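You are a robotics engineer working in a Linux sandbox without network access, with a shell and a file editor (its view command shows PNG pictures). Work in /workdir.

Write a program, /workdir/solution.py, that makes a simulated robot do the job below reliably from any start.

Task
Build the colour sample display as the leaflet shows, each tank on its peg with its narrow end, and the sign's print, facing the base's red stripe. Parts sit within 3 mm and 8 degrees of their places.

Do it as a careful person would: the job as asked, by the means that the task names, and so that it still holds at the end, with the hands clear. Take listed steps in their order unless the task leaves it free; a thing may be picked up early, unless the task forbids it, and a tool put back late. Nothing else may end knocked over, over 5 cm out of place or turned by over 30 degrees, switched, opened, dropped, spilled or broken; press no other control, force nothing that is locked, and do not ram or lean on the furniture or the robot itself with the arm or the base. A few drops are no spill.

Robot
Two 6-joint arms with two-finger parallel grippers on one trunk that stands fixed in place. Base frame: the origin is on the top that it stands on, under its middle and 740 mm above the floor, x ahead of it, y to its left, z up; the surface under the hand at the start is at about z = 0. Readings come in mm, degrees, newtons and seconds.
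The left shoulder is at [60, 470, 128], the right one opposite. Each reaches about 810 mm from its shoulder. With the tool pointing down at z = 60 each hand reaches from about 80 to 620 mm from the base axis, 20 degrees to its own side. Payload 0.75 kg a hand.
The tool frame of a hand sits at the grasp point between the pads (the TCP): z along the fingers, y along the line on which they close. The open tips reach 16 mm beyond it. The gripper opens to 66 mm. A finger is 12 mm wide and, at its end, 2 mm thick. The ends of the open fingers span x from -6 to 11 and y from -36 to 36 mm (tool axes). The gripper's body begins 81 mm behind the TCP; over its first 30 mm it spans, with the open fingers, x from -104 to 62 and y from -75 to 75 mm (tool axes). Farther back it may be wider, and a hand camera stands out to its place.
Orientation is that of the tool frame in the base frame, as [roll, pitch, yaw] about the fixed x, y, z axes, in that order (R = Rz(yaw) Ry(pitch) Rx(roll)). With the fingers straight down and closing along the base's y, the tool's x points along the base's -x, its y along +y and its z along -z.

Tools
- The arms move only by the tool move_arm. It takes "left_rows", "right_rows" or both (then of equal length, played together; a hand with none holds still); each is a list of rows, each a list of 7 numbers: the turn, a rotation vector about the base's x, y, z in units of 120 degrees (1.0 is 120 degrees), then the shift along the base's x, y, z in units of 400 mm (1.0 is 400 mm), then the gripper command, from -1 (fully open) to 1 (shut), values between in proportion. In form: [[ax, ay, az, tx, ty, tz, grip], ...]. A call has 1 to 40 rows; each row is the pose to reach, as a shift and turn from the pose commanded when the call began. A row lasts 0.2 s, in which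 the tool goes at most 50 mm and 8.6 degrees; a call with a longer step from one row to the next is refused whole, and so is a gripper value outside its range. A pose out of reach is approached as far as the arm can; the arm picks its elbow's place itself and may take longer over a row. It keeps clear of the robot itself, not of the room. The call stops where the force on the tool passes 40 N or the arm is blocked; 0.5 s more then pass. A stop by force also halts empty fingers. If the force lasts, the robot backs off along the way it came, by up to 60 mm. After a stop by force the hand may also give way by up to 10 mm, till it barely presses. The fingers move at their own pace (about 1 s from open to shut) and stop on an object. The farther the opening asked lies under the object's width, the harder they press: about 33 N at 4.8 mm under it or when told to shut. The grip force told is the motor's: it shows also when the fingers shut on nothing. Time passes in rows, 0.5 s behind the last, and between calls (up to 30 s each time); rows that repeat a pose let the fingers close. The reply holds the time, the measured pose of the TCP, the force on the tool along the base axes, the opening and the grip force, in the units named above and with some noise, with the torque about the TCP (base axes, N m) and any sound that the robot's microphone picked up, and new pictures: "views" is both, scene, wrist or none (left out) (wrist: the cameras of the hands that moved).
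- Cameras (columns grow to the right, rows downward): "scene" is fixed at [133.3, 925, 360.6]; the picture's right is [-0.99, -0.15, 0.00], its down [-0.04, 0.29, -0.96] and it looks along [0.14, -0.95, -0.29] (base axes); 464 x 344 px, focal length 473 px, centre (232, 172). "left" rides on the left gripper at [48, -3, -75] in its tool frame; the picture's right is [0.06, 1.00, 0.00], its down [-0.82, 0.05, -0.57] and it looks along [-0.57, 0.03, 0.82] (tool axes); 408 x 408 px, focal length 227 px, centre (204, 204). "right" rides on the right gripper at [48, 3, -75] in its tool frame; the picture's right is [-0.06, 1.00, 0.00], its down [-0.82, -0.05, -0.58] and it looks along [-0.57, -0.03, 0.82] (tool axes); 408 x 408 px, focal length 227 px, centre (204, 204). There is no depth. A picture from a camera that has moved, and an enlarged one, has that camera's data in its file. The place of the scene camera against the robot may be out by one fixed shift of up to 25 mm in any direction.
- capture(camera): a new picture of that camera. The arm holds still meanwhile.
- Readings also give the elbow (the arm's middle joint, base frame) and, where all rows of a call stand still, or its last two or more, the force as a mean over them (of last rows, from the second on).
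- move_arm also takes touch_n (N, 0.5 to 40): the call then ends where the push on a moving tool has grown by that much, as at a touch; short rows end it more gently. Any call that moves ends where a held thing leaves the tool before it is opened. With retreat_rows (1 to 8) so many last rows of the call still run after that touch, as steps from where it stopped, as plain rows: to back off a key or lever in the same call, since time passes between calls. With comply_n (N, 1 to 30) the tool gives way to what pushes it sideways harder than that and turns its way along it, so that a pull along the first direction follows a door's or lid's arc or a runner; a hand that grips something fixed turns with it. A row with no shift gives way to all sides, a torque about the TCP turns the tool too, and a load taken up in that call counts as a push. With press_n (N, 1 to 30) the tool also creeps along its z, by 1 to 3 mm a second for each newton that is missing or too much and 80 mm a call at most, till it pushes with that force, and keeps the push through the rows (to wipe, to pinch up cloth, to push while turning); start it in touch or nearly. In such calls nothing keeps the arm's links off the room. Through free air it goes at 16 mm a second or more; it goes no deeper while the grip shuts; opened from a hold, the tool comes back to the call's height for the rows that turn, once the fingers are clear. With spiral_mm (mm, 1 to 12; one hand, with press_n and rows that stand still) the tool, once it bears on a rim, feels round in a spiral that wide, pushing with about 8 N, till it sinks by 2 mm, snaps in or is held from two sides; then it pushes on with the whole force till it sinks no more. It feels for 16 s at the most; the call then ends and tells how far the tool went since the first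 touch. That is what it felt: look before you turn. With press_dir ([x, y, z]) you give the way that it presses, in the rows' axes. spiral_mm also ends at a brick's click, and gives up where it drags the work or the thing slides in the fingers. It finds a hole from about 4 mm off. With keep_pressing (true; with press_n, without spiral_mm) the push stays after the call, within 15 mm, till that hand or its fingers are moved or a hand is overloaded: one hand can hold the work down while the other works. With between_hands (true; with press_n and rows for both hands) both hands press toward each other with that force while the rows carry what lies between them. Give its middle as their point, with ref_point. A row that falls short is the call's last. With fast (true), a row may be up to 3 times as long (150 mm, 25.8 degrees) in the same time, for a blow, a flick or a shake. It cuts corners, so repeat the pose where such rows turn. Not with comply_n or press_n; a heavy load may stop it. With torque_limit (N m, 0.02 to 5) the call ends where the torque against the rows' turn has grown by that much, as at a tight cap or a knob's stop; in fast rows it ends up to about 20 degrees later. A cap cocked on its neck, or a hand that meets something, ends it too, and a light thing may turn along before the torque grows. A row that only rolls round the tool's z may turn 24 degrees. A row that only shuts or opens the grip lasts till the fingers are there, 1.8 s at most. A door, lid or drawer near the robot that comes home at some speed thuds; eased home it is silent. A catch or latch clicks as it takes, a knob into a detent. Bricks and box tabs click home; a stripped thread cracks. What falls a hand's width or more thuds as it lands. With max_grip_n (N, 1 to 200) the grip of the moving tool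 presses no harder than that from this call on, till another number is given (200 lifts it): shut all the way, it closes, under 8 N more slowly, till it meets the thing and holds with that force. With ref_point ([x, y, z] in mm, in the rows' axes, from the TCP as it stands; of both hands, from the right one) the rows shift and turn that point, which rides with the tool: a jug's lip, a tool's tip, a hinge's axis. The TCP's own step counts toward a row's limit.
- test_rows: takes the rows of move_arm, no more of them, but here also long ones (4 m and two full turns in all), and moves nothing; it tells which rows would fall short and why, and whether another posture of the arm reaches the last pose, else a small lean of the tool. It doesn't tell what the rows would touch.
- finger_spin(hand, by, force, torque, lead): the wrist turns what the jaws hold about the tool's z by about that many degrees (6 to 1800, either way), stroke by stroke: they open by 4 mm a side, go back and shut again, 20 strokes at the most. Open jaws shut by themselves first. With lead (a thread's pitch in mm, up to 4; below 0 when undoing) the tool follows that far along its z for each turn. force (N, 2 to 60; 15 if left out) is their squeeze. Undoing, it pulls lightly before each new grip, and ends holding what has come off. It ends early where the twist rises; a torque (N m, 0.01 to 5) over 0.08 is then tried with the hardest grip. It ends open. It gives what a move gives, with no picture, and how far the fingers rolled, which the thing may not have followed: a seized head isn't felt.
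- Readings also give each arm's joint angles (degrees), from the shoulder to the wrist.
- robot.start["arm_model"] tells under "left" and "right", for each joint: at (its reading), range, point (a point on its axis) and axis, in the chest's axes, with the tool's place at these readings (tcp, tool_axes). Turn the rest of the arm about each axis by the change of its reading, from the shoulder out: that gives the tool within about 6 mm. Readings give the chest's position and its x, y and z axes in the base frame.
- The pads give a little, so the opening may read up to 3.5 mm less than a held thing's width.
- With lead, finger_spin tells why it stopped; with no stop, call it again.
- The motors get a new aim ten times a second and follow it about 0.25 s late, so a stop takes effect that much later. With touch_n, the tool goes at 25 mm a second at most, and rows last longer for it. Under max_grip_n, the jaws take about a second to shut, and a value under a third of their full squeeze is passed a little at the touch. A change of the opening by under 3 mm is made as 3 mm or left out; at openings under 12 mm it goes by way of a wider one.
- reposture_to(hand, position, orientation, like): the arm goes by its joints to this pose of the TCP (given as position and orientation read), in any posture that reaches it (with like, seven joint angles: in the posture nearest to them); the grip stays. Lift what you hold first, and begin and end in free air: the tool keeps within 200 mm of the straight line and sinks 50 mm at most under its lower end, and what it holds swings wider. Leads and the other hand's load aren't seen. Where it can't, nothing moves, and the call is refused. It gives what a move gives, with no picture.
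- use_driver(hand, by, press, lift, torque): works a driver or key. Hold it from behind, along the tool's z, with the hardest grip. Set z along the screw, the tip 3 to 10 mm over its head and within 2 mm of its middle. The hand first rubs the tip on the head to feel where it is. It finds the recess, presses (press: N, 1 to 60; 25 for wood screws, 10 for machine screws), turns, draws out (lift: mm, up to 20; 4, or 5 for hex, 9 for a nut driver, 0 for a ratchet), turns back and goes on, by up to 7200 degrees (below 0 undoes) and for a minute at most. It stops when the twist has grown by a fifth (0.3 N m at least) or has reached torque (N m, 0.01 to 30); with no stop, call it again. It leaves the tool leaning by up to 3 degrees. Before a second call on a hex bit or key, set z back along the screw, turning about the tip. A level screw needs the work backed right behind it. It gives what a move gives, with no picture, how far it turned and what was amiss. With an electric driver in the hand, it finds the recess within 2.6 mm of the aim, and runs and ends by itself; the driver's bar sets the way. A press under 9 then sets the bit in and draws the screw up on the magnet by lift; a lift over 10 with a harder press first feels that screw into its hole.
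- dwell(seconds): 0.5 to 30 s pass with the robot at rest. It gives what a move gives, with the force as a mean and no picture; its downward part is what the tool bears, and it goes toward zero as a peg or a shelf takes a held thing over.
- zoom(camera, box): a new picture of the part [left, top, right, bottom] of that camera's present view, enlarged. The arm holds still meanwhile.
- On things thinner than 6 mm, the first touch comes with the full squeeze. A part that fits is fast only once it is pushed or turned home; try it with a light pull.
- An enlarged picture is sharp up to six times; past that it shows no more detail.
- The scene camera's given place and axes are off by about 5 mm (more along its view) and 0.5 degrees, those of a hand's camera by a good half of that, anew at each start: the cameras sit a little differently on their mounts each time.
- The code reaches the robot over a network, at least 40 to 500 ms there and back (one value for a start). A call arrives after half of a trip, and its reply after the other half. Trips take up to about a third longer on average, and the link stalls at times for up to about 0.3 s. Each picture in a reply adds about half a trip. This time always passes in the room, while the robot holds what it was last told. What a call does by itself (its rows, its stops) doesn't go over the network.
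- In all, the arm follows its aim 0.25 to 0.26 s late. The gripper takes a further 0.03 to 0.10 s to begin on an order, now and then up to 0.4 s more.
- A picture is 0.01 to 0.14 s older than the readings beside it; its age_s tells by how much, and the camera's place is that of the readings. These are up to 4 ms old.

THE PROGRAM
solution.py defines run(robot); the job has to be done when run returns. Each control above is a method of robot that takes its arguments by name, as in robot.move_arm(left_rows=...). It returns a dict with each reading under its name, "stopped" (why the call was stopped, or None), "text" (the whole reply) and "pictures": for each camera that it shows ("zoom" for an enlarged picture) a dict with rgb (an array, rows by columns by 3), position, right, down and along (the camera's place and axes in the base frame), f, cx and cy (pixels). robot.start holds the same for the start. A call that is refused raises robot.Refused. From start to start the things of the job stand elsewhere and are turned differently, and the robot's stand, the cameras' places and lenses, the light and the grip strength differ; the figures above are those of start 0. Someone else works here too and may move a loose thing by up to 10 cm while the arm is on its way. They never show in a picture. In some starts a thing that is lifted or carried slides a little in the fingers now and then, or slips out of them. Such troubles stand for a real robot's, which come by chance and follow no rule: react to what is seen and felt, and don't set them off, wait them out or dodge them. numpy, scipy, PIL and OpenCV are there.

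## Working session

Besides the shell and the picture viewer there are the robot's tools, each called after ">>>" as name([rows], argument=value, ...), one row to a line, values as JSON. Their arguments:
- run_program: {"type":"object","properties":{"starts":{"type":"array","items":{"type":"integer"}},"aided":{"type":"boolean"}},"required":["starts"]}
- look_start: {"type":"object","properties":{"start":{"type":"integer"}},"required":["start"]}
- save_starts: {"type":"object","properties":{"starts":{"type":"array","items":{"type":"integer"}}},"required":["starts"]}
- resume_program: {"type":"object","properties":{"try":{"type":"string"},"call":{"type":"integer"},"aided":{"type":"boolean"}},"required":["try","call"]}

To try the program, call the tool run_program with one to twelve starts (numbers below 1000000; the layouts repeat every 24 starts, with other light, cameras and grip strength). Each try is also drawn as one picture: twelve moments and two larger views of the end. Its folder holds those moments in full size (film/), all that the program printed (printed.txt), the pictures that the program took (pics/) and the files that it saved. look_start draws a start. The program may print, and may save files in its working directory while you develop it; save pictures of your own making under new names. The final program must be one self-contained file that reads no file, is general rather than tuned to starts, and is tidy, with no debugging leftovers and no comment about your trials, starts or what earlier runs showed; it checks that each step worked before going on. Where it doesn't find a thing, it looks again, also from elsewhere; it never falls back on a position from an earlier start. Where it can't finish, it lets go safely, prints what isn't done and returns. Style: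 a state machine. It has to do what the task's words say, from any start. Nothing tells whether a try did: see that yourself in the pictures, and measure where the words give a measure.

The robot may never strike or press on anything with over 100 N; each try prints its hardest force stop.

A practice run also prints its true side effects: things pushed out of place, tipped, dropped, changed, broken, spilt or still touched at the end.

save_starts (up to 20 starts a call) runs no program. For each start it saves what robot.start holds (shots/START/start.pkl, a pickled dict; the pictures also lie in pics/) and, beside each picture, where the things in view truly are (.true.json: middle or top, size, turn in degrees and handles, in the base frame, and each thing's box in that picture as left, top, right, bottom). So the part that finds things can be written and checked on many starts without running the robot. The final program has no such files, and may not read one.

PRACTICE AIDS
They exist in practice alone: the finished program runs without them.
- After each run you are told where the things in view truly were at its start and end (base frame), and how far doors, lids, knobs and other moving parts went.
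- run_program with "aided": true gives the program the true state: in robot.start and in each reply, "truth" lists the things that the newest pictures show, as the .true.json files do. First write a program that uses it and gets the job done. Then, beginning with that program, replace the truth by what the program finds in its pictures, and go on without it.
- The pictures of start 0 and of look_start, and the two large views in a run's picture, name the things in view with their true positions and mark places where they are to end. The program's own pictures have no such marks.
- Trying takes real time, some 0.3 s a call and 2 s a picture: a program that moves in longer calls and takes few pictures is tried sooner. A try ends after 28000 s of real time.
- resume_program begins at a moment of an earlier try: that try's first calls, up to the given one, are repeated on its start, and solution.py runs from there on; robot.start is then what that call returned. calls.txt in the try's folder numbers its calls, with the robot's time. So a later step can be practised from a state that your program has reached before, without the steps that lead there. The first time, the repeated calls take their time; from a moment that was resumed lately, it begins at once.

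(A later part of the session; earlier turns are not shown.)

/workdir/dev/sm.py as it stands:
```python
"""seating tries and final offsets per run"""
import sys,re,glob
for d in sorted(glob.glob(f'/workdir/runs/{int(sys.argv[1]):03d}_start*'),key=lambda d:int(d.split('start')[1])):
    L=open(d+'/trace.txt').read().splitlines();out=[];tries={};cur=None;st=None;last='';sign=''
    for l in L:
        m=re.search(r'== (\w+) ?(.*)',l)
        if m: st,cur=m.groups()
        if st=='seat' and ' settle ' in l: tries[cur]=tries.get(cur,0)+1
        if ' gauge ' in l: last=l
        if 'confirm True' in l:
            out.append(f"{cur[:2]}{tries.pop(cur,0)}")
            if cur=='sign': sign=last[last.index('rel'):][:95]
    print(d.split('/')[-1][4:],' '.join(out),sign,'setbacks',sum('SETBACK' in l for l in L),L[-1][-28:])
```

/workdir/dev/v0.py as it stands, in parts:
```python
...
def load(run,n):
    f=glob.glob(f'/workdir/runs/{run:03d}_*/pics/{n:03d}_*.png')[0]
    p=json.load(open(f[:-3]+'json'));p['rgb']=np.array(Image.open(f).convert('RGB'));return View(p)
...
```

>>> run_program(starts=[124,125,126,127,128,129,130,131,132,133,134,135])

```text
start 124: the program ran to its end; ended at 1063 s after 601 calls; force stops 0; side effects: none; picture: runs/023_start124/film.png
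truly, at the start (base frame, mm): black display base middle [298.0, -23.0, 10.0], turned -83.0 degrees; stepped side panel middle [329.0, 344.0, 64.0], turned -87.0 degrees; stepped side panel middle [327.0, 389.0, 64.0], turned -87.0 degrees; pegged shelf middle [413.0, 225.0, 23.0], turned 4.0 degrees; pegged shelf middle [391.0, -226.0, 23.0], turned 2.0 degrees; red sample tank middle [509.0, -420.0, 13.0], turned -90.0 degrees; orange sample tank middle [435.0, -331.0, 13.0], turned -73.0 degrees; yellow sample tank middle [301.0, -492.0, 13.0], turned -167.0 degrees; green sample tank middle [275.0, -311.0, 13.0], turned -57.0 degrees; blue sample tank middle [353.0, -393.0, 13.0], turned -22.0 degrees; purple sample tank middle [565.0, -361.0, 13.0], turned -84.0 degrees; black sample tank middle [197.0, -402.0, 13.0], turned -11.0 degrees; white sample tank middle [468.0, -113.0, 13.0], turned -130.0 degrees; teal header sign middle [322.0, 299.0, 40.0], turned 3.0 degrees; shelf rest middle [391.0, -226.0, 8.0], turned 2.0 degrees; shelf rest middle [367.0, 228.0, 8.0], turned -12.0 degrees
truly, at the end (base frame, mm): black display base middle [298.0, -23.0, 10.0], turned -83.0 degrees; stepped side panel middle [294.0, 92.0, 66.0], turned -83.0 degrees; stepped side panel middle [320.0, -135.0, 66.0], turned -83.0 degrees; pegged shelf middle [263.0, -27.0, 57.0], turned -83.0 degrees; pegged shelf middle [326.0, -20.0, 95.0], turned -83.0 degrees; red sample tank middle [254.0, 54.0, 69.0], turned -85.0 degrees; orange sample tank middle [259.0, -1.0, 69.0], turned -83.0 degrees; yellow sample tank middle [266.0, -54.0, 69.0], turned -84.0 degrees; green sample tank middle [272.0, -107.0, 69.0], turned -81.0 degrees; blue sample tank middle [317.0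, 61.0, 107.0], turned -84.0 degrees; purple sample tank middle [323.0, 8.0, 107.0], turned -83.0 degrees; black sample tank middle [330.0, -46.0, 107.0], turned -83.0 degrees; white sample tank middle [336.0, -100.0, 107.0], turned -83.0 degrees; teal header sign middle [368.0, -15.0, 132.0], turned -83.0 degrees; teal vinyl stripe middle [402.0, 486.0, 70.0], turned -180.0 degrees; short black film piece middle [380.0, 562.0, 70.0], turned -180.0 degrees

start 125: the program ran to its end; ended at 1039 s after 614 calls; force stops 0; side effects: none; picture: runs/023_start125/film.png
truly, at the start (base frame, mm): black display base middle [304.0, 12.0, 10.0], turned 178.0 degrees; stepped side panel middle [461.0, 352.0, 64.0], turned -102.0 degrees; stepped side panel middle [471.0, 396.0, 64.0], turned -102.0 degrees; pegged shelf middle [377.0, 170.0, 23.0], turned 2.0 degrees; pegged shelf middle [247.0, -176.0, 7.0], turned -163.0 degrees; red sample tank middle [499.0, -142.0, 13.0], turned 159.0 degrees; orange sample tank middle [438.0, -378.0, 13.0], turned -66.0 degrees; yellow sample tank middle [582.0, -478.0, 13.0], turned 27.0 degrees; green sample tank middle [529.0, -393.0, 13.0], turned 63.0 degrees; blue sample tank middle [448.0, -285.0, 13.0], turned 85.0 degrees; purple sample tank middle [572.0, -284.0, 13.0], turned -118.0 degrees; black sample tank middle [198.0, -412.0, 13.0], turned 35.0 degrees; white sample tank middle [231.0, -327.0, 13.0], turned -124.0 degrees; teal header sign middle [443.0, 310.0, 40.0], turned -12.0 degrees; shelf rest middle [376.0, -214.0, 8.0], turned -3.0 degrees; sample display leaflet middle [659.0, 16.0, 133.0], turned -92.0 degrees
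truly, at the end (base frame, mm): black display base middle [304.0, 12.0, 10.0], turned 178.0 degrees; stepped side panel middle [418.0, -1.0, 66.0], turned 178.0 degrees; stepped side panel middle [190.0, 7.0, 66.0], turned 178.0 degrees; pegged shelf middle [303.0, -15.0, 95.0], turned 178.0 degrees; pegged shelf middle [306.0, 48.0, 57.0], turned -2.0 degrees; red sample tank middle [386.0, 45.0, 69.0], turned 179.0 degrees; orange sample tank middle [333.0, 48.0, 69.0], turned 178.0 degrees; yellow sample tank middle [279.0, 49.0, 69.0], turned 179.0 degrees; green sample tank middle [225.0, 51.0, 69.0], turned 179.0 degrees; blue sample tank middle [385.0, -18.0, 107.0], turned 178.0 degrees; purple sample tank middle [331.0, -16.0, 107.0], turned 178.0 degrees; black sample tank middle [277.0, -14.0, 107.0], turned 178.0 degrees; white sample tank middle [223.0, -12.0, 107.0], turned 177.0 degrees; teal header sign middle [302.0, -58.0, 132.0], turned 178.0 degrees; short black film piece middle [380.0, 562.0, 70.0], turned -180.0 degrees; slotted rack middle [452.0, 354.0, 9.0], turned -102.0 degrees

start 126: the program ran to its end; ended at 1029 s after 630 calls; force stops 0; side effects: none; picture: runs/023_start126/film.png
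truly, at the start (base frame, mm): black display base middle [271.0, 43.0, 10.0], turned 168.0 degrees; stepped side panel middle [341.0, 355.0, 64.0], turned -74.0 degrees; stepped side panel middle [329.0, 398.0, 64.0], turned -74.0 degrees; pegged shelf middle [377.0, 225.0, 23.0], turned -7.0 degrees; pegged shelf middle [277.0, -129.0, 17.0], turned -179.0 degrees; red sample tank middle [359.0, -441.0, 13.0], turned 4.0 degrees; orange sample tank middle [316.0, -305.0, 13.0], turned -180.0 degrees; yellow sample tank middle [664.0, -272.0, 13.0], turned -105.0 degrees; blue sample tank middle [20.0, -305.0, 13.0], turned 22.0 degrees; purple sample tank middle [483.0, -250.0, 13.0], turned -76.0 degrees; black sample tank middle [363.0, -226.0, 13.0], turned -92.0 degrees; white sample tank middle [427.0, -348.0, 13.0], turned 72.0 degrees; teal header sign middle [345.0, 309.0, 40.0], turned 16.0 degrees; shelf rest middle [356.0, -153.0, 8.0], turned 9.0 degrees; shelf rest middle [364.0, 221.0, 8.0], turned 16.0 degrees; sample display leaflet middle [619.0, 40.0, 133.0], turned -90.0 degrees
truly, at the end (base frame, mm): black display base middle [271.0, 43.0, 10.0], turned 168.0 degrees; stepped side panel middle [380.0, 11.0, 66.0], turned 168.0 degrees; stepped side panel middle [157.0, 58.0, 66.0], turned 168.0 degrees; pegged shelf middle [278.0, 79.0, 57.0], turned 168.0 degrees; pegged shelf middle [265.0, 16.0, 95.0], turned 168.0 degrees; red sample tank middle [357.0, 62.0, 69.0], turned 169.0 degrees; orange sample tank middle [304.0, 73.0, 69.0], turned 168.0 degrees; yellow sample tank middle [252.0, 84.0, 69.0], turned 168.0 degrees; green sample tank middle [199.0, 96.0, 69.0], turned 168.0 degrees; blue sample tank middle [344.0, 0.0,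 107.0], turned 166.0 degrees; purple sample tank middle [291.0, 11.0, 107.0], turned 169.0 degrees; black sample tank middle [238.0, 21.0, 107.0], turned 167.0 degrees; white sample tank middle [185.0, 33.0, 107.0], turned 167.0 degrees; teal header sign middle [257.0, -25.0, 132.0], turned 168.0 degrees; teal vinyl stripe middle [352.0, 536.0, 70.0], turned -180.0 degrees; slotted rack middle [333.0, 352.0, 9.0], turned -74.0 degrees

start 127: the program ran to its end; ended at 1146 s after 674 calls; force stops 0; side effects: none; picture: runs/023_start127/film.png
truly, at the start (base frame, mm): black display base middle [271.0, 36.0, 10.0], turned -87.0 degrees; stepped side panel middle [442.0, 393.0, 64.0], turned -86.0 degrees; stepped side panel middle [439.0, 437.0, 64.0], turned -86.0 degrees; pegged shelf middle [277.0, 243.0, 23.0], turned 1.0 degrees; pegged shelf middle [192.0, -170.0, 23.0], turned -7.0 degrees; red sample tank middle [376.0, -386.0, 13.0], turned 160.0 degrees; orange sample tank middle [610.0, -207.0, 13.0], turned 12.0 degrees; yellow sample tank middle [514.0, -234.0, 13.0], turned -60.0 degrees; green sample tank middle [140.0, -320.0, 13.0], turned -100.0 degrees; blue sample tank middle [415.0, -8.0, 13.0], turned -97.0 degrees; purple sample tank middle [527.0, -377.0, 13.0], turned 81.0 degrees; black sample tank middle [225.0, -402.0, 13.0], turned 105.0 degrees; white sample tank middle [390.0, -278.0, 13.0], turned -70.0 degrees; teal header sign middle [437.0, 347.0, 40.0], turned 4.0 degrees; shelf rest middle [277.0, 243.0, 8.0], turned 1.0 degrees; shelf rest middle [234.0, -187.0, 8.0], turned -5.0 degrees
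truly, at the end (base frame, mm): black display base middle [271.0, 36.0, 10.0], turned -87.0 degrees; stepped side panel middle [274.0, 151.0, 66.0], turned -87.0 degrees; stepped side panel middle [287.0, -77.0, 66.0], turned -87.0 degrees; pegged shelf middle [300.0, 38.0, 95.0], turned 93.0 degrees; pegged shelf middle [236.0, 34.0, 57.0], turned 93.0 degrees; red sample tank middle [232.0, 115.0, 69.0], turned -87.0 degrees; orange sample tank middle [235.0, 61.0, 69.0], turned -87.0 degrees; yellow sample tank middle [238.0, 8.0, 69.0], turned -87.0 degrees; green sample tank middle [240.0, -47.0, 69.0], turned -88.0 degrees; blue sample tank middle [295.0, 119.0, 107.0], turned -86.0 degrees; purple sample tank middle [298.0, 66.0, 107.0], turned -87.0 degrees; black sample tank middle [302.0, 11.0, 107.0], turned -87.0 degrees; white sample tank middle [305.0, -42.0, 107.0], turned -86.0 degrees; teal header sign middle [342.0, 40.0, 132.0], turned -87.0 degrees; teal vinyl stripe middle [352.0, 536.0, 70.0], turned -180.0 degrees; short black film piece middle [330.0, 612.0, 70.0], turned -180.0 degrees

start 128: the program ran to its end; ended at 1213 s after 701 calls; force stops 0; side effects: none; picture: runs/023_start128/film.png
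truly, at the start (base frame, mm): black display base middle [256.0, 36.0, 10.0], turned -149.0 degrees; stepped side panel middle [357.0, 396.0, 64.0], turned -83.0 degrees; stepped side panel middle [351.0, 441.0, 64.0], turned -83.0 degrees; pegged shelf middle [310.0, 213.0, 16.0], turned 178.0 degrees; pegged shelf middle [407.0, -174.0, 23.0], turned 2.0 degrees; red sample tank middle [191.0, -364.0, 13.0], turned 151.0 degrees; orange sample tank middle [626.0, -258.0, 13.0], turned -17.0 degrees; yellow sample tank middle [490.0, -27.0, 13.0], turned -32.0 degrees; green sample tank middle [324.0, -278.0, 13.0], turned 138.0 degrees; blue sample tank middle [113.0, -247.0, 13.0], turned 166.0 degrees; purple sample tank middle [400.0, -341.0, 13.0], turned -117.0 degrees; black sample tank middle [196.0, -450.0, 13.0], turned 162.0 degrees; white sample tank middle [448.0, -434.0, 13.0], turned -75.0 degrees; teal header sign middle [353.0, 350.0, 40.0], turned 7.0 degrees; shelf rest middle [407.0, -174.0, 8.0], turned 2.0 degrees; shelf rest middle [310.0, 255.0, 8.0], turned -2.0 degrees
truly, at the end (base frame, mm): black display base middle [256.0, 36.0, 10.0], turned -149.0 degrees; stepped side panel middle [358.0, 87.0, 66.0], turned -149.0 degrees; stepped side panel middle [163.0, -31.0, 66.0], turned -149.0 degrees; pegged shelf middle [270.0, 12.0, 95.0], turned 31.0 degrees; pegged shelf middle [237.0, 66.0, 57.0], turned -149.0 degrees; red sample tank middle [307.0, 108.0, 69.0], turned -148.0 degrees; orange sample tank middle [260.0, 80.0, 69.0], turned -146.0 degrees; yellow sample tank middle [214.0, 53.0, 69.0], turned -149.0 degrees; green sample tank middle [168.0, 24.0, 69.0], turned -148.0 degrees; blue sample tank middle [340.0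, 54.0, 107.0], turned -147.0 degrees; purple sample tank middle [293.0, 27.0, 107.0], turned -150.0 degrees; black sample tank middle [247.0, -1.0, 107.0], turned -149.0 degrees; white sample tank middle [201.0, -30.0, 107.0], turned -148.0 degrees; teal header sign middle [292.0, -24.0, 132.0], turned -149.0 degrees; teal vinyl stripe middle [402.0, 536.0, 70.0], turned -180.0 degrees; slotted rack middle [347.0, 395.0, 9.0], turned -83.0 degrees

start 129: the program ran to its end; ended at 1653 s after 742 calls; force stops 0; side effects: none; picture: runs/023_start129/film.png
truly, at the start (base frame, mm): black display base middle [273.0, 15.0, 10.0], turned 165.0 degrees; stepped side panel middle [452.0, 401.0, 64.0], turned -98.0 degrees; stepped side panel middle [458.0, 445.0, 64.0], turned -98.0 degrees; pegged shelf middle [429.0, 187.0, 23.0], turned -3.0 degrees; pegged shelf middle [262.0, -172.0, 23.0], turned 4.0 degrees; red sample tank middle [465.0, -376.0, 13.0], turned -110.0 degrees; orange sample tank middle [446.0, -311.0, 13.0], turned -126.0 degrees; yellow sample tank middle [523.0, -264.0, 13.0], turned 153.0 degrees; green sample tank middle [291.0, -423.0, 13.0], turned -10.0 degrees; blue sample tank middle [363.0, -273.0, 13.0], turned -153.0 degrees; purple sample tank middle [618.0, -260.0, 13.0], turned -128.0 degrees; white sample tank middle [486.0, -108.0, 13.0], turned 35.0 degrees; teal header sign middle [436.0, 358.0, 40.0], turned -8.0 degrees; shelf rest middle [352.0, -173.0, 8.0], turned 3.0 degrees; shelf rest middle [385.0, 201.0, 8.0], turned -11.0 degrees; sample display leaflet middle [669.0, 40.0, 133.0], turned -90.0 degrees
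truly, at the end (base frame, mm): black display base middle [273.0, 15.0, 10.0], turned 165.0 degrees; stepped side panel middle [380.0, -22.0, 66.0], turned 165.0 degrees; stepped side panel middle [160.0, 36.0, 66.0], turned 165.0 degrees; pegged shelf middle [282.0, 51.0, 57.0], turned 165.0 degrees; pegged shelf middle [266.0, -12.0, 95.0], turned 165.0 degrees; red sample tank middle [361.0, 30.0, 69.0], turned 166.0 degrees; orange sample tank middle [308.0, 44.0, 69.0], turned 165.0 degrees; yellow sample tank middle [256.0, 58.0, 69.0], turned 163.0 degrees; green sample tank middle [204.0, 72.0, 69.0], turned 164.0 degrees; blue sample tank middle [344.0, -33.0, 107.0], turned 162.0 degrees; purple sample tank middle [292.0, -18.0, 107.0], turned 166.0 degrees; black sample tank middle [240.0, -5.0, 107.0], turned 164.0 degrees; white sample tank middle [188.0, 10.0, 107.0], turned 164.0 degrees; teal header sign middle [254.0, -52.0, 132.0], turned 165.0 degrees; teal vinyl stripe middle [402.0, 536.0, 70.0], turned -180.0 degrees; short black film piece middle [380.0, 612.0, 70.0], turned -180.0 degrees

start 130: the program ran to its end; ended at 960 s after 590 calls; force stops 0; side effects: none; picture: runs/023_start130/film.png
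truly, at the start (base frame, mm): black display base middle [416.0, -7.0, 10.0], turned -76.0 degrees; stepped side panel middle [388.0, 354.0, 64.0], turned -76.0 degrees; stepped side panel middle [377.0, 397.0, 64.0], turned -76.0 degrees; pegged shelf middle [374.0, 206.0, 23.0], turned -4.0 degrees; pegged shelf middle [373.0, -235.0, 23.0], turned 3.0 degrees; red sample tank middle [278.0, -324.0, 13.0], turned 41.0 degrees; orange sample tank middle [466.0, -338.0, 13.0], turned 179.0 degrees; yellow sample tank middle [543.0, -485.0, 13.0], turned -143.0 degrees; green sample tank middle [190.0, -170.0, 13.0], turned -168.0 degrees; blue sample tank middle [411.0, -409.0, 13.0], turned 27.0 degrees; purple sample tank middle [569.0, -298.0, 13.0], turned 98.0 degrees; black sample tank middle [204.0, -419.0, 13.0], turned 163.0 degrees; white sample tank middle [200.0, -65.0, 13.0], turned -70.0 degrees; teal header sign middle [391.0, 308.0, 40.0], turned 14.0 degrees; shelf rest middle [373.0, -235.0, 8.0], turned 3.0 degrees; slotted rack middle [380.0, 351.0, 9.0], turned -76.0 degrees
truly, at the end (base frame, mm): black display base middle [416.0, -7.0, 10.0], turned -76.0 degrees; stepped side panel middle [398.0, 107.0, 66.0], turned -77.0 degrees; stepped side panel middle [452.0, -115.0, 66.0], turned -77.0 degrees; pegged shelf middle [444.0, 0.0, 95.0], turned -76.0 degrees; pegged shelf middle [382.0, -15.0, 57.0], turned -76.0 degrees; red sample tank middle [363.0, 65.0, 69.0], turned -76.0 degrees; orange sample tank middle [376.0, 12.0, 69.0], turned -76.0 degrees; yellow sample tank middle [388.0, -40.0, 69.0], turned -77.0 degrees; green sample tank middle [401.0, -93.0, 69.0], turned -74.0 degrees; blue sample tank middle [425.0, 79.0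, 107.0], turned -76.0 degrees; purple sample tank middle [438.0, 26.0, 107.0], turned -76.0 degrees; black sample tank middle [451.0, -26.0, 107.0], turned -76.0 degrees; white sample tank middle [463.0, -79.0, 107.0], turned -76.0 degrees; teal header sign middle [485.0, 10.0, 132.0], turned -77.0 degrees; teal vinyl stripe middle [402.0, 486.0, 70.0], turned -180.0 degrees; short black film piece middle [380.0, 562.0, 70.0], turned -180.0 degrees

start 131: the program ran to its end; ended at 1222 s after 639 calls; force stops 0; side effects: none; picture: runs/023_start131/film.png
truly, at the start (base frame, mm): black display base middle [216.0, -5.0, 10.0], turned 105.0 degrees; stepped side panel middle [471.0, 363.0, 64.0], turned -97.0 degrees; stepped side panel middle [476.0, 407.0, 64.0], turned -97.0 degrees; pegged shelf middle [383.0, 233.0, 23.0], turned -1.0 degrees; pegged shelf middle [430.0, -51.0, 7.0], turned -91.0 degrees; red sample tank middle [81.0, -276.0, 13.0], turned 19.0 degrees; orange sample tank middle [227.0, -279.0, 13.0], turned 139.0 degrees; yellow sample tank middle [491.0, -489.0, 13.0], turned -46.0 degrees; green sample tank middle [350.0, -514.0, 13.0], turned 22.0 degrees; blue sample tank middle [547.0, -251.0, 13.0], turned 88.0 degrees; purple sample tank middle [351.0, -370.0, 13.0], turned -85.0 degrees; black sample tank middle [320.0, -297.0, 13.0], turned 108.0 degrees; white sample tank middle [597.0, -354.0, 13.0], turned -137.0 degrees; teal header sign middle [457.0, 319.0, 40.0], turned -7.0 degrees; shelf rest middle [380.0, -220.0, 8.0], turned 0.0 degrees; shelf rest middle [383.0, 233.0, 8.0], turned -1.0 degrees
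truly, at the end (base frame, mm): black display base middle [216.0, -5.0, 10.0], turned 105.0 degrees; stepped side panel middle [236.0, -118.0, 66.0], turned 104.0 degrees; stepped side panel middle [178.0, 103.0, 66.0], turned 104.0 degrees; pegged shelf middle [189.0, -12.0, 95.0], turned -75.0 degrees; pegged shelf middle [251.0, 4.0, 57.0], turned 105.0 degrees; red sample tank middle [272.0, -75.0, 69.0], turned 105.0 degrees; orange sample tank middle [258.0, -22.0, 69.0], turned 106.0 degrees; yellow sample tank middle [244.0, 30.0, 69.0], turned 106.0 degrees; green sample tank middle [231.0, 82.0, 69.0], turned 105.0 degrees; blue sample tank middle [210.0, -90.0, 107.0], turned 105.0 degrees; purple sample tank middle [196.0, -38.0, 107.0], turned 104.0 degrees; black sample tank middle [182.0, 14.0, 107.0], turned 105.0 degrees; white sample tank middle [168.0, 66.0, 107.0], turned 106.0 degrees; teal header sign middle [148.0, -21.0, 132.0], turned 105.0 degrees; teal vinyl stripe middle [402.0, 486.0, 70.0], turned -180.0 degrees; slotted rack middle [460.0, 364.0, 9.0], turned -97.0 degrees

start 132: the program ran to its end; ended at 1037 s after 618 calls; force stops 0; side effects: none; picture: runs/023_start132/film.png
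truly, at the start (base frame, mm): black display base middle [253.0, -3.0, 10.0], turned 94.0 degrees; stepped side panel middle [326.0, 377.0, 64.0], turned -88.0 degrees; stepped side panel middle [325.0, 422.0, 64.0], turned -88.0 degrees; pegged shelf middle [296.0, 239.0, 23.0], turned -8.0 degrees; pegged shelf middle [462.0, -238.0, 22.0], turned 120.0 degrees; red sample tank middle [390.0, -475.0, 13.0], turned -151.0 degrees; orange sample tank middle [432.0, -46.0, 13.0], turned 16.0 degrees; yellow sample tank middle [672.0, -299.0, 13.0], turned 9.0 degrees; green sample tank middle [591.0, -431.0, 13.0], turned 143.0 degrees; blue sample tank middle [321.0, -353.0, 13.0], turned -54.0 degrees; purple sample tank middle [217.0, -309.0, 13.0], turned 148.0 degrees; black sample tank middle [208.0, -386.0, 13.0], turned -93.0 degrees; white sample tank middle [94.0, -112.0, 13.0], turned -75.0 degrees; teal header sign middle [319.0, 332.0, 40.0], turned 2.0 degrees; shelf rest middle [371.0, -223.0, 8.0], turned 3.0 degrees; sample display leaflet middle [669.0, -10.0, 133.0], turned -89.0 degrees
truly, at the end (base frame, mm): black display base middle [253.0, -3.0, 10.0], turned 94.0 degrees; stepped side panel middle [252.0, -117.0, 66.0], turned 94.0 degrees; stepped side panel middle [236.0, 110.0, 66.0], turned 94.0 degrees; pegged shelf middle [289.0, 0.0, 57.0], turned -86.0 degrees; pegged shelf middle [225.0, -4.0, 95.0], turned -86.0 degrees; red sample tank middle [295.0, -81.0, 69.0], turned 94.0 degrees; orange sample tank middle [291.0, -27.0, 69.0], turned 95.0 degrees; yellow sample tank middle [288.0, 27.0, 69.0], turned 96.0 degrees; green sample tank middle [284.0, 80.0, 69.0], turned 94.0 degrees; blue sample tank middle [231.0, -85.0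, 107.0], turned 94.0 degrees; purple sample tank middle [228.0, -31.0, 107.0], turned 94.0 degrees; black sample tank middle [224.0, 23.0, 107.0], turned 94.0 degrees; white sample tank middle [220.0, 77.0, 107.0], turned 94.0 degrees; teal header sign middle [183.0, -7.0, 132.0], turned 94.0 degrees; teal vinyl stripe middle [402.0, 486.0, 70.0], turned -180.0 degrees; slotted rack middle [316.0, 377.0, 9.0], turned -88.0 degrees

start 133: the program ran to its end; ended at 1132 s after 579 calls; force stops 0; side effects: none; picture: runs/023_start133/film.png
truly, at the start (base frame, mm): black display base middle [279.0, 34.0, 10.0], turned -23.0 degrees; stepped side panel middle [349.0, 407.0, 64.0], turned -75.0 degrees; stepped side panel middle [338.0, 450.0, 64.0], turned -75.0 degrees; pegged shelf middle [237.0, 245.0, 23.0], turned 3.0 degrees; pegged shelf middle [334.0, -204.0, 23.0], turned 1.0 degrees; red sample tank middle [142.0, -209.0, 13.0], turned -99.0 degrees; orange sample tank middle [419.0, -272.0, 13.0], turned 76.0 degrees; yellow sample tank middle [516.0, -437.0, 13.0], turned 89.0 degrees; green sample tank middle [116.0, -296.0, 13.0], turned -113.0 degrees; blue sample tank middle [388.0, -367.0, 13.0], turned -87.0 degrees; purple sample tank middle [224.0, -395.0, 13.0], turned 171.0 degrees; black sample tank middle [254.0, -305.0, 13.0], turned 124.0 degrees; white sample tank middle [527.0, -237.0, 13.0], turned -143.0 degrees; teal header sign middle [352.0, 361.0, 40.0], turned 15.0 degrees; sample display leaflet middle [591.0, 71.0, 133.0], turned -93.0 degrees; shelf rest middle [334.0, -204.0, 8.0], turned 1.0 degrees
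truly, at the end (base frame, mm): black display base middle [280.0, 34.0, 10.0], turned -23.0 degrees; stepped side panel middle [178.0, 87.0, 66.0], turned -23.0 degrees; stepped side panel middle [388.0, -2.0, 66.0], turned -23.0 degrees; pegged shelf middle [291.0, 61.0, 95.0], turned -23.0 degrees; pegged shelf middle [266.0, 1.0, 57.0], turned 157.0 degrees; red sample tank middle [192.0, 33.0, 69.0], turned -23.0 degrees; orange sample tank middle [242.0, 12.0, 69.0], turned -22.0 degrees; yellow sample tank middle [291.0, -9.0, 69.0], turned -24.0 degrees; green sample tank middle [341.0, -30.0, 69.0], turned -22.0 degrees; blue sample tank middle [216.0, 92.0, 107.0], turned -23.0 degrees; purple sample tank middle [266.0, 71.0, 107.0], turned -23.0 degrees; black sample tank middle [316.0, 50.0, 107.0], turned -23.0 degrees; white sample tank middle [366.0, 29.0, 107.0], turned -24.0 degrees; teal header sign middle [308.0, 99.0, 132.0], turned -23.0 degrees; teal vinyl stripe middle [352.0, 536.0, 70.0], turned -180.0 degrees; slotted rack middle [340.0, 404.0, 9.0], turned -75.0 degrees

start 134: the program ran to its end; ended at 1127 s after 584 calls; force stops 0; side effects: none; picture: runs/023_start134/film.png
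truly, at the start (base frame, mm): black display base middle [359.0, 4.0, 10.0], turned -22.0 degrees; stepped side panel middle [485.0, 358.0, 64.0], turned -83.0 degrees; stepped side panel middle [479.0, 403.0, 64.0], turned -83.0 degrees; pegged shelf middle [288.0, 211.0, 21.0], turned -3.0 degrees; pegged shelf middle [352.0, -224.0, 23.0], turned 0.0 degrees; red sample tank middle [216.0, -505.0, 13.0], turned 29.0 degrees; orange sample tank middle [407.0, -460.0, 13.0], turned 151.0 degrees; yellow sample tank middle [594.0, -407.0, 13.0], turned 107.0 degrees; green sample tank middle [218.0, -329.0, 13.0], turned -23.0 degrees; blue sample tank middle [656.0, -288.0, 13.0], turned 167.0 degrees; purple sample tank middle [505.0, -371.0, 13.0], turned 51.0 degrees; black sample tank middle [341.0, -340.0, 13.0], turned -147.0 degrees; white sample tank middle [554.0, -296.0, 13.0], turned 128.0 degrees; teal header sign middle [481.0, 312.0, 40.0], turned 7.0 degrees; shelf rest middle [352.0, -224.0, 8.0], turned 0.0 degrees; shelf rest middle [397.0, 221.0, 8.0], turned -1.0 degrees
truly, at the end (base frame, mm): black display base middle [360.0, 5.0, 10.0], turned -21.0 degrees; stepped side panel middle [257.0, 55.0, 66.0], turned -21.0 degrees; stepped side panel middle [469.0, -29.0, 66.0], turned -21.0 degrees; pegged shelf middle [371.0, 31.0, 95.0], turned -22.0 degrees; pegged shelf middle [347.0, -29.0, 57.0], turned 158.0 degrees; red sample tank middle [272.0, 1.0, 69.0], turned -22.0 degrees; orange sample tank middle [323.0, -19.0, 69.0], turned -22.0 degrees; yellow sample tank middle [373.0, -39.0, 69.0], turned -23.0 degrees; green sample tank middle [423.0, -59.0, 69.0], turned -21.0 degrees; blue sample tank middle [296.0, 60.0, 107.0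], turned -22.0 degrees; purple sample tank middle [346.0, 41.0, 107.0], turned -21.0 degrees; black sample tank middle [396.0, 21.0, 107.0], turned -22.0 degrees; white sample tank middle [446.0, 1.0, 107.0], turned -20.0 degrees; teal header sign middle [384.0, 71.0, 132.0], turned -22.0 degrees; teal vinyl stripe middle [402.0, 486.0, 70.0], turned -180.0 degrees; short black film piece middle [380.0, 562.0, 70.0], turned -180.0 degrees

start 135: the program ran to its end; ended at 1200 s after 549 calls; force stops 3, the hardest at 40 N; side effects: sd green is still touched; picture: runs/023_start135/film.png
truly, at the start (base frame, mm): black display base middle [271.0, -20.0, 10.0], turned 63.0 degrees; stepped side panel middle [355.0, 338.0, 64.0], turned -102.0 degrees; stepped side panel middle [365.0, 382.0, 64.0], turned -102.0 degrees; pegged shelf middle [396.0, 195.0, 23.0], turned 3.0 degrees; pegged shelf middle [283.0, -234.0, 22.0], turned -1.0 degrees; red sample tank middle [374.0, -366.0, 13.0], turned -7.0 degrees; orange sample tank middle [632.0, -227.0, 13.0], turned -49.0 degrees; yellow sample tank middle [261.0, -524.0, 13.0], turned -96.0 degrees; green sample tank middle [363.0, -507.0, 13.0], turned 117.0 degrees; blue sample tank middle [230.0, -334.0, 13.0], turned 69.0 degrees; purple sample tank middle [594.0, -331.0, 13.0], turned 139.0 degrees; black sample tank middle [289.0, -400.0, 13.0], turned 113.0 degrees; white sample tank middle [470.0, -58.0, 13.0], turned -163.0 degrees; teal header sign middle [336.0, 296.0, 40.0], turned -12.0 degrees; shelf rest middle [380.0, -220.0, 8.0], turned 0.0 degrees; sample display leaflet middle [651.0, 58.0, 133.0], turned -93.0 degrees
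truly, at the end (base frame, mm): black display base middle [271.0, -20.0, 10.0], turned 63.0 degrees; stepped side panel middle [211.0, -117.0, 66.0], turned 63.0 degrees; stepped side panel middle [314.0, 86.0, 66.0], turned 63.0 degrees; pegged shelf middle [303.0, -35.0, 57.0], turned -117.0 degrees; pegged shelf middle [246.0, -7.0, 95.0], turned -117.0 degrees; orange sample tank middle [291.0, -59.0, 69.0], turned 63.0 degrees; yellow sample tank middle [316.0, -11.0, 69.0], turned 64.0 degrees; green sample tank middle [209.0, -544.0, 627.0], turned 83.0 degrees; blue sample tank middle [209.0, -79.0, 107.0], turned 63.0 degrees; purple sample tank middle [234.0, -31.0, 107.0], turned 64.0 degrees; black sample tank middle [258.0, 17.0, 107.0], turned 63.0 degrees; white sample tank middle [283.0, 65.0, 107.0], turned 63.0 degrees; teal header sign middle [336.0, 296.0, 40.0], turned -12.0 degrees; slotted rack middle [346.0, 340.0, 9.0], turned -102.0 degrees; liner block middle [459.0, 570.0, 35.0], turned -90.0 degrees; shelf rest middle [396.0, 195.0, 8.0], turned 3.0 degrees
The right arm was not parked: stopped in row 3 (right hand): the arm was blocked (upper arm on something outside); the commanded pose is now the measured one.
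Not done: green tank, stopped in row 3 (right hand): the arm was blocked (upper arm on something outside); the commanded pose is now the measured one.
Not done: sign, as an earlier step is not done.
```

```bash
cd /workdir/dev && python3 sm.py 23; grep -n "find_part green" ../runs/023_start135/trace.txt | head -1; awk '/find_part green/{f=1} f' ../runs/023_start135/trace.txt | cut -c1-230 | head -70; grep walls ../runs/023_start135/trace.txt
```

```text
start124 si2 si1 sh1 sh1 bl1 pu1 bl1 wh1 re1 or1 ye1 gr1 si2 rel [ 0.4  0.1 -0.  -0.   0.3  0.1] true  1.1s setbacks 0 [601 1063s] END 13 cpu 207
start125 si1 si2 sh1 sh1 bl1 pu1 bl1 wh1 re1 or1 ye1 gr1 si2 rel [ 0.5  0.  -0.  -0.3  1.4  0.4] true  1.1s setbacks 0 [614 1039s] END 13 cpu 204
start126 si1 si1 sh1 sh1 bl1 pu1 bl1 wh1 re1 or1 ye1 gr1 si2 rel [-0.6  0.1 -0.1 -0.2 -1.2 -0.4] true  1.1s setbacks 0 [630 1029s] END 13 cpu 213
start127 si2 si1 sh1 sh1 bl1 pu1 bl1 wh1 re1 or1 ye1 gr1 si2 rel [ 0.4 -0.   0.  -0.2  0.2 -0. ] true  1.3s setbacks 1 [674 1146s] END 13 cpu 259
start128 si1 si1 sh1 sh1 bl1 pu1 bl1 wh1 re1 or1 ye1 gr1 si2 rel [-0.8  0.1 -0.1  0.3 -1.5  0.4] true  1.0s setbacks 0 [701 1213s] END 13 cpu 270
start129 si1 si1 sh1 sh1 bl1 pu1 bl1 wh1 re1 or1 ye1 gr1 si2 rel [-0.8  0.  -0.   0.2 -0.9 -0. ] true  1.0s setbacks 5 [742 1653s] END 13 cpu 465
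start130 si1 si1 sh1 sh1 bl1 pu1 bl1 wh1 re1 or1 ye1 gr1 si1 rel [0.6 0.1 0.  0.8 0.5 0.1] true  1.1s setbacks 0 [590 960s] END 13 cpu 204
start131 si1 si1 sh1 sh1 bl1 pu1 bl1 wh1 re1 or1 ye1 gr1 si1 rel [ 0.4  0.1  0.  -0.1  0.1  0. ] true  2.5s setbacks 3 [639 1222s] END 13 cpu 318
start132 si1 si1 sh1 sh1 bl1 pu1 bl1 wh1 re1 or1 ye1 gr1 si2 rel [ 0.3  0.1 -0.  -0.2  0.3  0.2] true  1.3s setbacks 0 [618 1037s] END 13 cpu 200
start133 si1 si1 sh1 sh1 bl1 pu1 bl1 wh1 re1 or1 ye1 gr1 si2 rel [-0.5 -0.1 -0.  -0.  -0.2  0.2] true  1.0s setbacks 0 [579 1132s] END 13 cpu 204
start134 si1 si1 sh1 sh1 bl1 pu1 bl1 wh1 re1 or1 ye1 gr1 si1 rel [-0.1 -0.   0.  -1.3 -0.2  0.3] true  1.0s setbacks 0 [584 1127s] END 13 cpu 218
start135 si1 si1 sh1 sh1 bl1 pu1 bl1 wh1 re1 or1 ye2  setbacks 16 [549 1200s] END 11 cpu 251
224:[517 1082s] == find_part green tank
[517 1082s] == find_part green tank
[520 1091s]  recognise green tank True [ 365.8 -507.4    0.1] y118.2 t0.6 d [ 0.1  0.  -1.3 -0.4 -0.5  0. ] q [0.85, 0.48] 0.8s
[520 1091s]  plan ('11.9', 'right', 'R0', 29.5, array([0., 8., 7.]), 'lean 0', 'goal [137.6  86.5   0. ]') 1.3s
[520 1091s] == pick green tank
[523 1098s]  recognise green tank True [ 365.4 -508.2    0.1] y117.2 t0.5 d [ 0.1 -0.  -1.  -0.5 -0.9 -0. ] q [0.87] 0.1s
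[527 1105s]   settle 3 steps, off 0.5 F 2.6
[528 1107s]   closed 28.1
[530 1110s]  plan ('14.4', 'right', 'R0', 29.5, array([0. , 8.2, 6.1]), 'lean 0', 'goal [139.1 104.8   0. ]') 0.5s
[530 1110s] == relay green tank
[532 1121s] !!! SETBACK stopped in row 6 (right hand): the arm was blocked (upper arm on something outside); the commanded pose is now the measured one openings [66.0, 28.1]
[532 1121s]  plan ('14.2', 'right', 'R0', 29.5, array([0. , 8.2, 6.1]), 'lean 0', 'goal [135.6  60.    0. ]') 0.5s
[532 1121s] == relay green tank
[533 1130s] !!! SETBACK stopped in row 3 (right hand): the arm was blocked (upper arm on something outside); the commanded pose is now the measured one openings [66.0, 28.1]
[533 1130s]  plan ('16.7', 'right', 'R0', 29.5, array([0. , 8.2, 6.1]), 'lean 0', 'goal [163.3  84.7   0. ]') 0.4s
[533 1130s] == relay green tank
[534 1135s] !!! SETBACK stopped in row 4 (right hand): the force on the tool passed its limit at 40 N (the readings are from after the stop); the commanded pose is now the measured one openings [66.0, 28.1]
[534 1135s]  plan ('19.9', 'right', 'R0', 29.5, array([0. , 8.2, 6.1]), 'lean 0', 'goal [138.8  88.4   0. ]') 0.6s
[534 1135s] == relay green tank
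[535 1140s] !!! SETBACK stopped in row 3 (right hand): the arm was blocked (upper arm on something outside); the commanded pose is now the measured one openings [66.0, 28.1]
[535 1140s]  plan ('22.8', 'right', 'R0', 29.5, array([0. , 8.2, 6.1]), 'lean 0', 'goal [140.8  96.3   0. ]') 0.5s
[535 1140s] == relay green tank
[536 1142s] !!! SETBACK stopped in row 3 (right hand): the arm was blocked (upper arm on something outside); the commanded pose is now the measured one openings [66.0, 28.1]
[536 1142s]  plan ('25.8', 'right', 'R0', 29.5, array([0. , 8.2, 6.1]), 'lean 0', 'goal [149.6  66.1   0. ]') 0.5s
[536 1142s] == relay green tank
[537 1145s] !!! SETBACK stopped in row 3 (right hand): the arm was blocked (upper arm on something outside); the commanded pose is now the measured one openings [66.0, 28.1]
[537 1145s]  plan ('28.6', 'right', 'R0', 29.5, array([0. , 8.2, 6.1]), 'lean 0', 'goal [143.9  57.9   0. ]') 0.7s
[537 1145s] == relay green tank
[538 1148s] !!! SETBACK stopped in row 3 (right hand): the arm was blocked (upper arm on something outside); the commanded pose is now the measured one openings [66.0, 28.1]
[538 1148s]  plan ('32.7', 'right', 'R0', 29.5, array([0. , 8.2, 6.1]), 'lean 0', 'goal [146.7  86.4   0. ]') 0.6s
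[538 1148s] == relay green tank
[539 1153s] !!! SETBACK stopped in row 3 (right hand): the arm was blocked (upper arm on something outside); the commanded pose is now the measured one openings [66.0, 28.1]
[539 1153s]  plan ('37.5', 'right', 'R0', 29.5, array([0. , 8.2, 6.1]), 'lean 0', 'goal [121.6  48.5   0. ]') 0.6s
[539 1153s] == relay green tank
[540 1158s] !!! SETBACK stopped in row 4 (right hand): the force on the tool passed its limit at 40 N (the readings are from after the stop); the commanded pose is now the measured one openings [66.0, 28.1]
[540 1158s]  plan ('39.5', 'right', 'R0', 29.5, array([0. , 8.2, 6.1]), 'lean 0', 'goal [144.4  72.8   0. ]') 0.6s
[540 1158s] == relay green tank
[541 1162s] !!! SETBACK stopped in row 3 (right hand): the arm was blocked (upper arm on something outside); the commanded pose is now the measured one openings [66.0, 28.1]
[541 1162s]  plan ('41.1', 'right', 'R0', 29.5, array([0. , 8.2, 6.1]), 'lean 0', 'goal [152.   59.5   0. ]') 0.6s
[541 1162s] == relay green tank
[542 1166s] !!! SETBACK stopped in row 3 (right hand): the arm was blocked (upper arm on something outside); the commanded pose is now the measured one openings [66.0, 28.1]
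[542 1166s]  plan ('45.1', 'right', 'R0', 29.5, array([0. , 8.2, 6.1]), 'lean 0', 'goal [143.9  62.7   0. ]') 0.7s
[542 1166s] == relay green tank
[543 1176s] !!! SETBACK stopped in row 4 (right hand): the force on the tool passed its limit at 40 N (the readings are from after the stop); the commanded pose is now the measured one openings [66.0, 28.1]
[543 1176s]  plan ('46.7', 'right', 'R0', 29.5, array([0. , 8.2, 6.1]), 'lean 0', 'goal [149.5  87.9   0. ]') 0.6s
[543 1176s] == relay green tank
[544 1185s] !!! SETBACK stopped in row 3 (right hand): the arm was blocked (upper arm on something outside); the commanded pose is now the measured one openings [66.0, 28.1]
[544 1185s] == put_aside green tank
[545 1188s] !!! SETBACK stopped in row 4 (right hand): the arm was blocked; the commanded pose is now the measured one openings [66.0, 28.1]
[545 1188s] == put_aside green tank
[546 1190s] !!! SETBACK stopped in row 3 (right hand): the arm was blocked (upper arm on something outside); the commanded pose is now the measured one openings [66.0, 28.1]
[546 1190s] == put_aside green tank
[547 1193s] !!! SETBACK stopped in row 3 (right hand): the arm was blocked (upper arm on something outside); the commanded pose is now the measured one openings [66.0, 28.1]
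[547 1193s] == put_aside green tank
[547 1193s] == finish green tank
[549 1200s] END 11 cpu 251
[73 211s]  walls [ 785. -630.]
```

View /workdir/runs/023_start135/film.png

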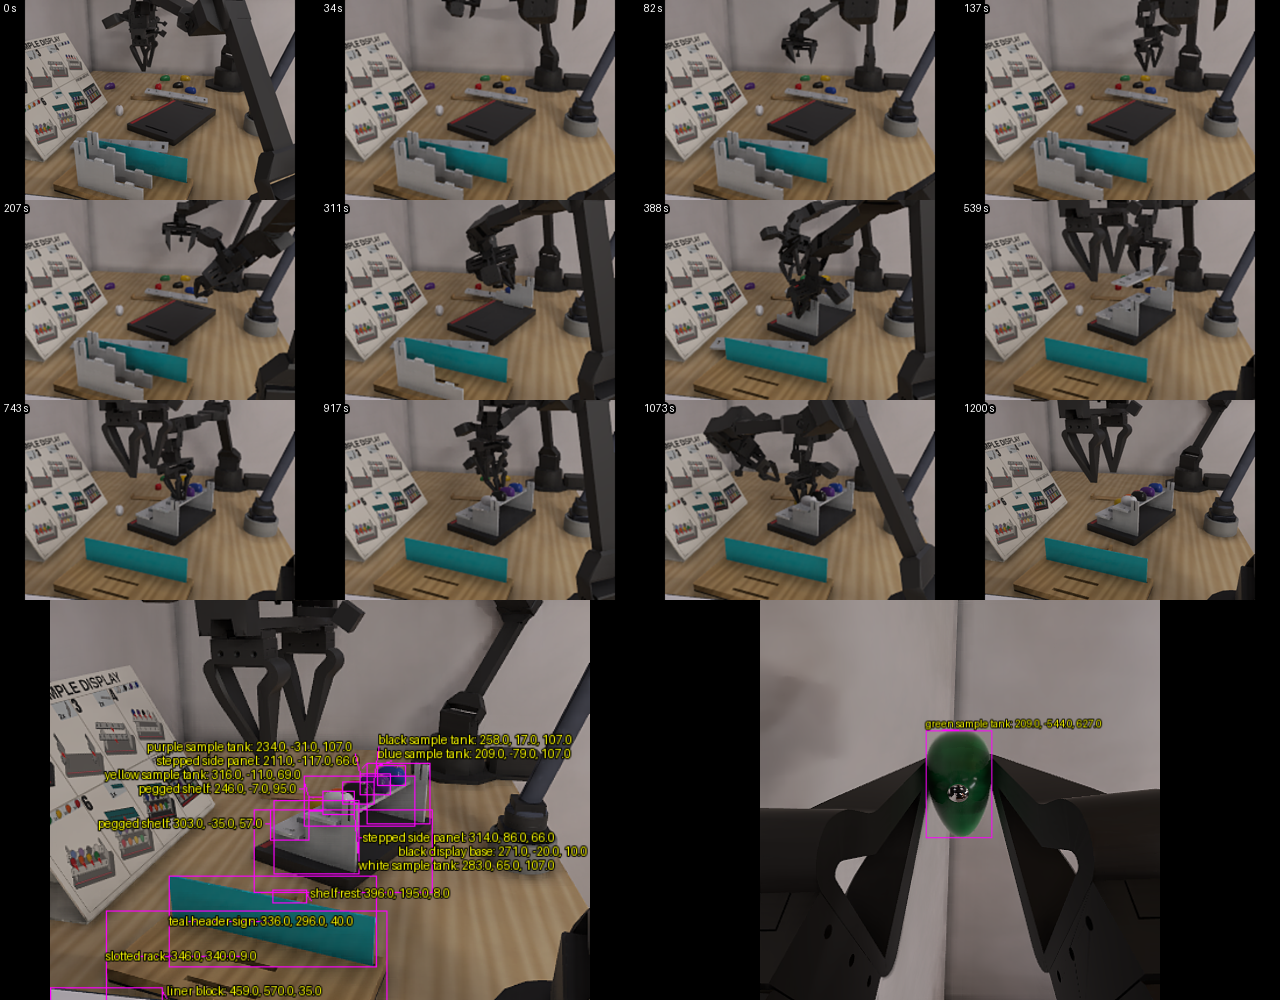

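```bash
cd /workdir/dev && cat replay.py | head -60; python3 - <<'E'
import pickle,numpy as np
np.set_printoptions(precision=1,suppress=True,linewidth=200)
L=pickle.load(open('/workdir/runs/023_start135/log.pkl','rb'))
print(type(L),len(L),[type(x) for x in L[:3]])
E
```

```text
"""rebuilds cell state and views from a run's log"""
from fake import *
class Run:
    def __init__(s,run):
        s.L=log.read(run);s.start=int(str(run).split('_')[1]);s.calls=[None];s.views={};s.states=[];s.measures=[];s.fits=[]
        for n,k,r in s.L[1:]:
            if n!='note': s.calls.append((n,k,r))
            elif k[0]=='view': s.views[k[6]]=k
            elif k[0]=='state': s.states.append(k)
            elif k[0]=='measure': s.measures.append(k)
            elif k[0]=='fit': s.fits.append(k)
        f=Fake(0);f.start=s.L[0][2];f.r=dict(f.start);s.robot=f;s.cell=Cell(f)
    def restore(s,snap,c=None):
        c=c or s.cell
        for t,(T,seated) in zip(c.things,snap['things']): t.T,t.seated,t.holder=T,seated,None
        for a,d in zip(c.arms,snap['arms']):
            for k,v in d.items():
                if k!='part': setattr(a,k,v)
            a.part=None if d['part'] is None else c.things[d['part']]
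            if a.part:
                a.part.holder=a;G=a.grasp;y=np.round(G[:3,1]);Rr=Rotation.align_vectors([y],[G[:3,1]])[0].as_matrix()@G[:3,:3];p=apply(G,PAD)*(1-abs(y))
                a.hold=Hold(a,d.get('held',pose(p-Rr@PAD,Rr)),d['width'],d.get('firm',True))
        for t,m in zip(c.things,snap.get('more',[])): t.source,t.near=m[:2]
        c.walls.T=snap['walls'];s.part=None if snap['part'] is None else c.things[snap['part']];s.plain=snap['plain']
        return c
    def view(s,n):
        k=s.views[n];c=s.restore(k[7]);a=c.left if k[1]=='left' else c.right
        v=View(a,list(s.calls[n][2]['pictures'].values())[0]);v.truth=s.calls[n][2].get('truth');v.n=n;return v
    def truth(s,n,name):
        return [t for t in s.calls[n][2].get('truth') or [] if name in t['name']]
<class 'tuple'> 3 [<class 'str'>, <class 'dict'>, <class 'dict'>]
```

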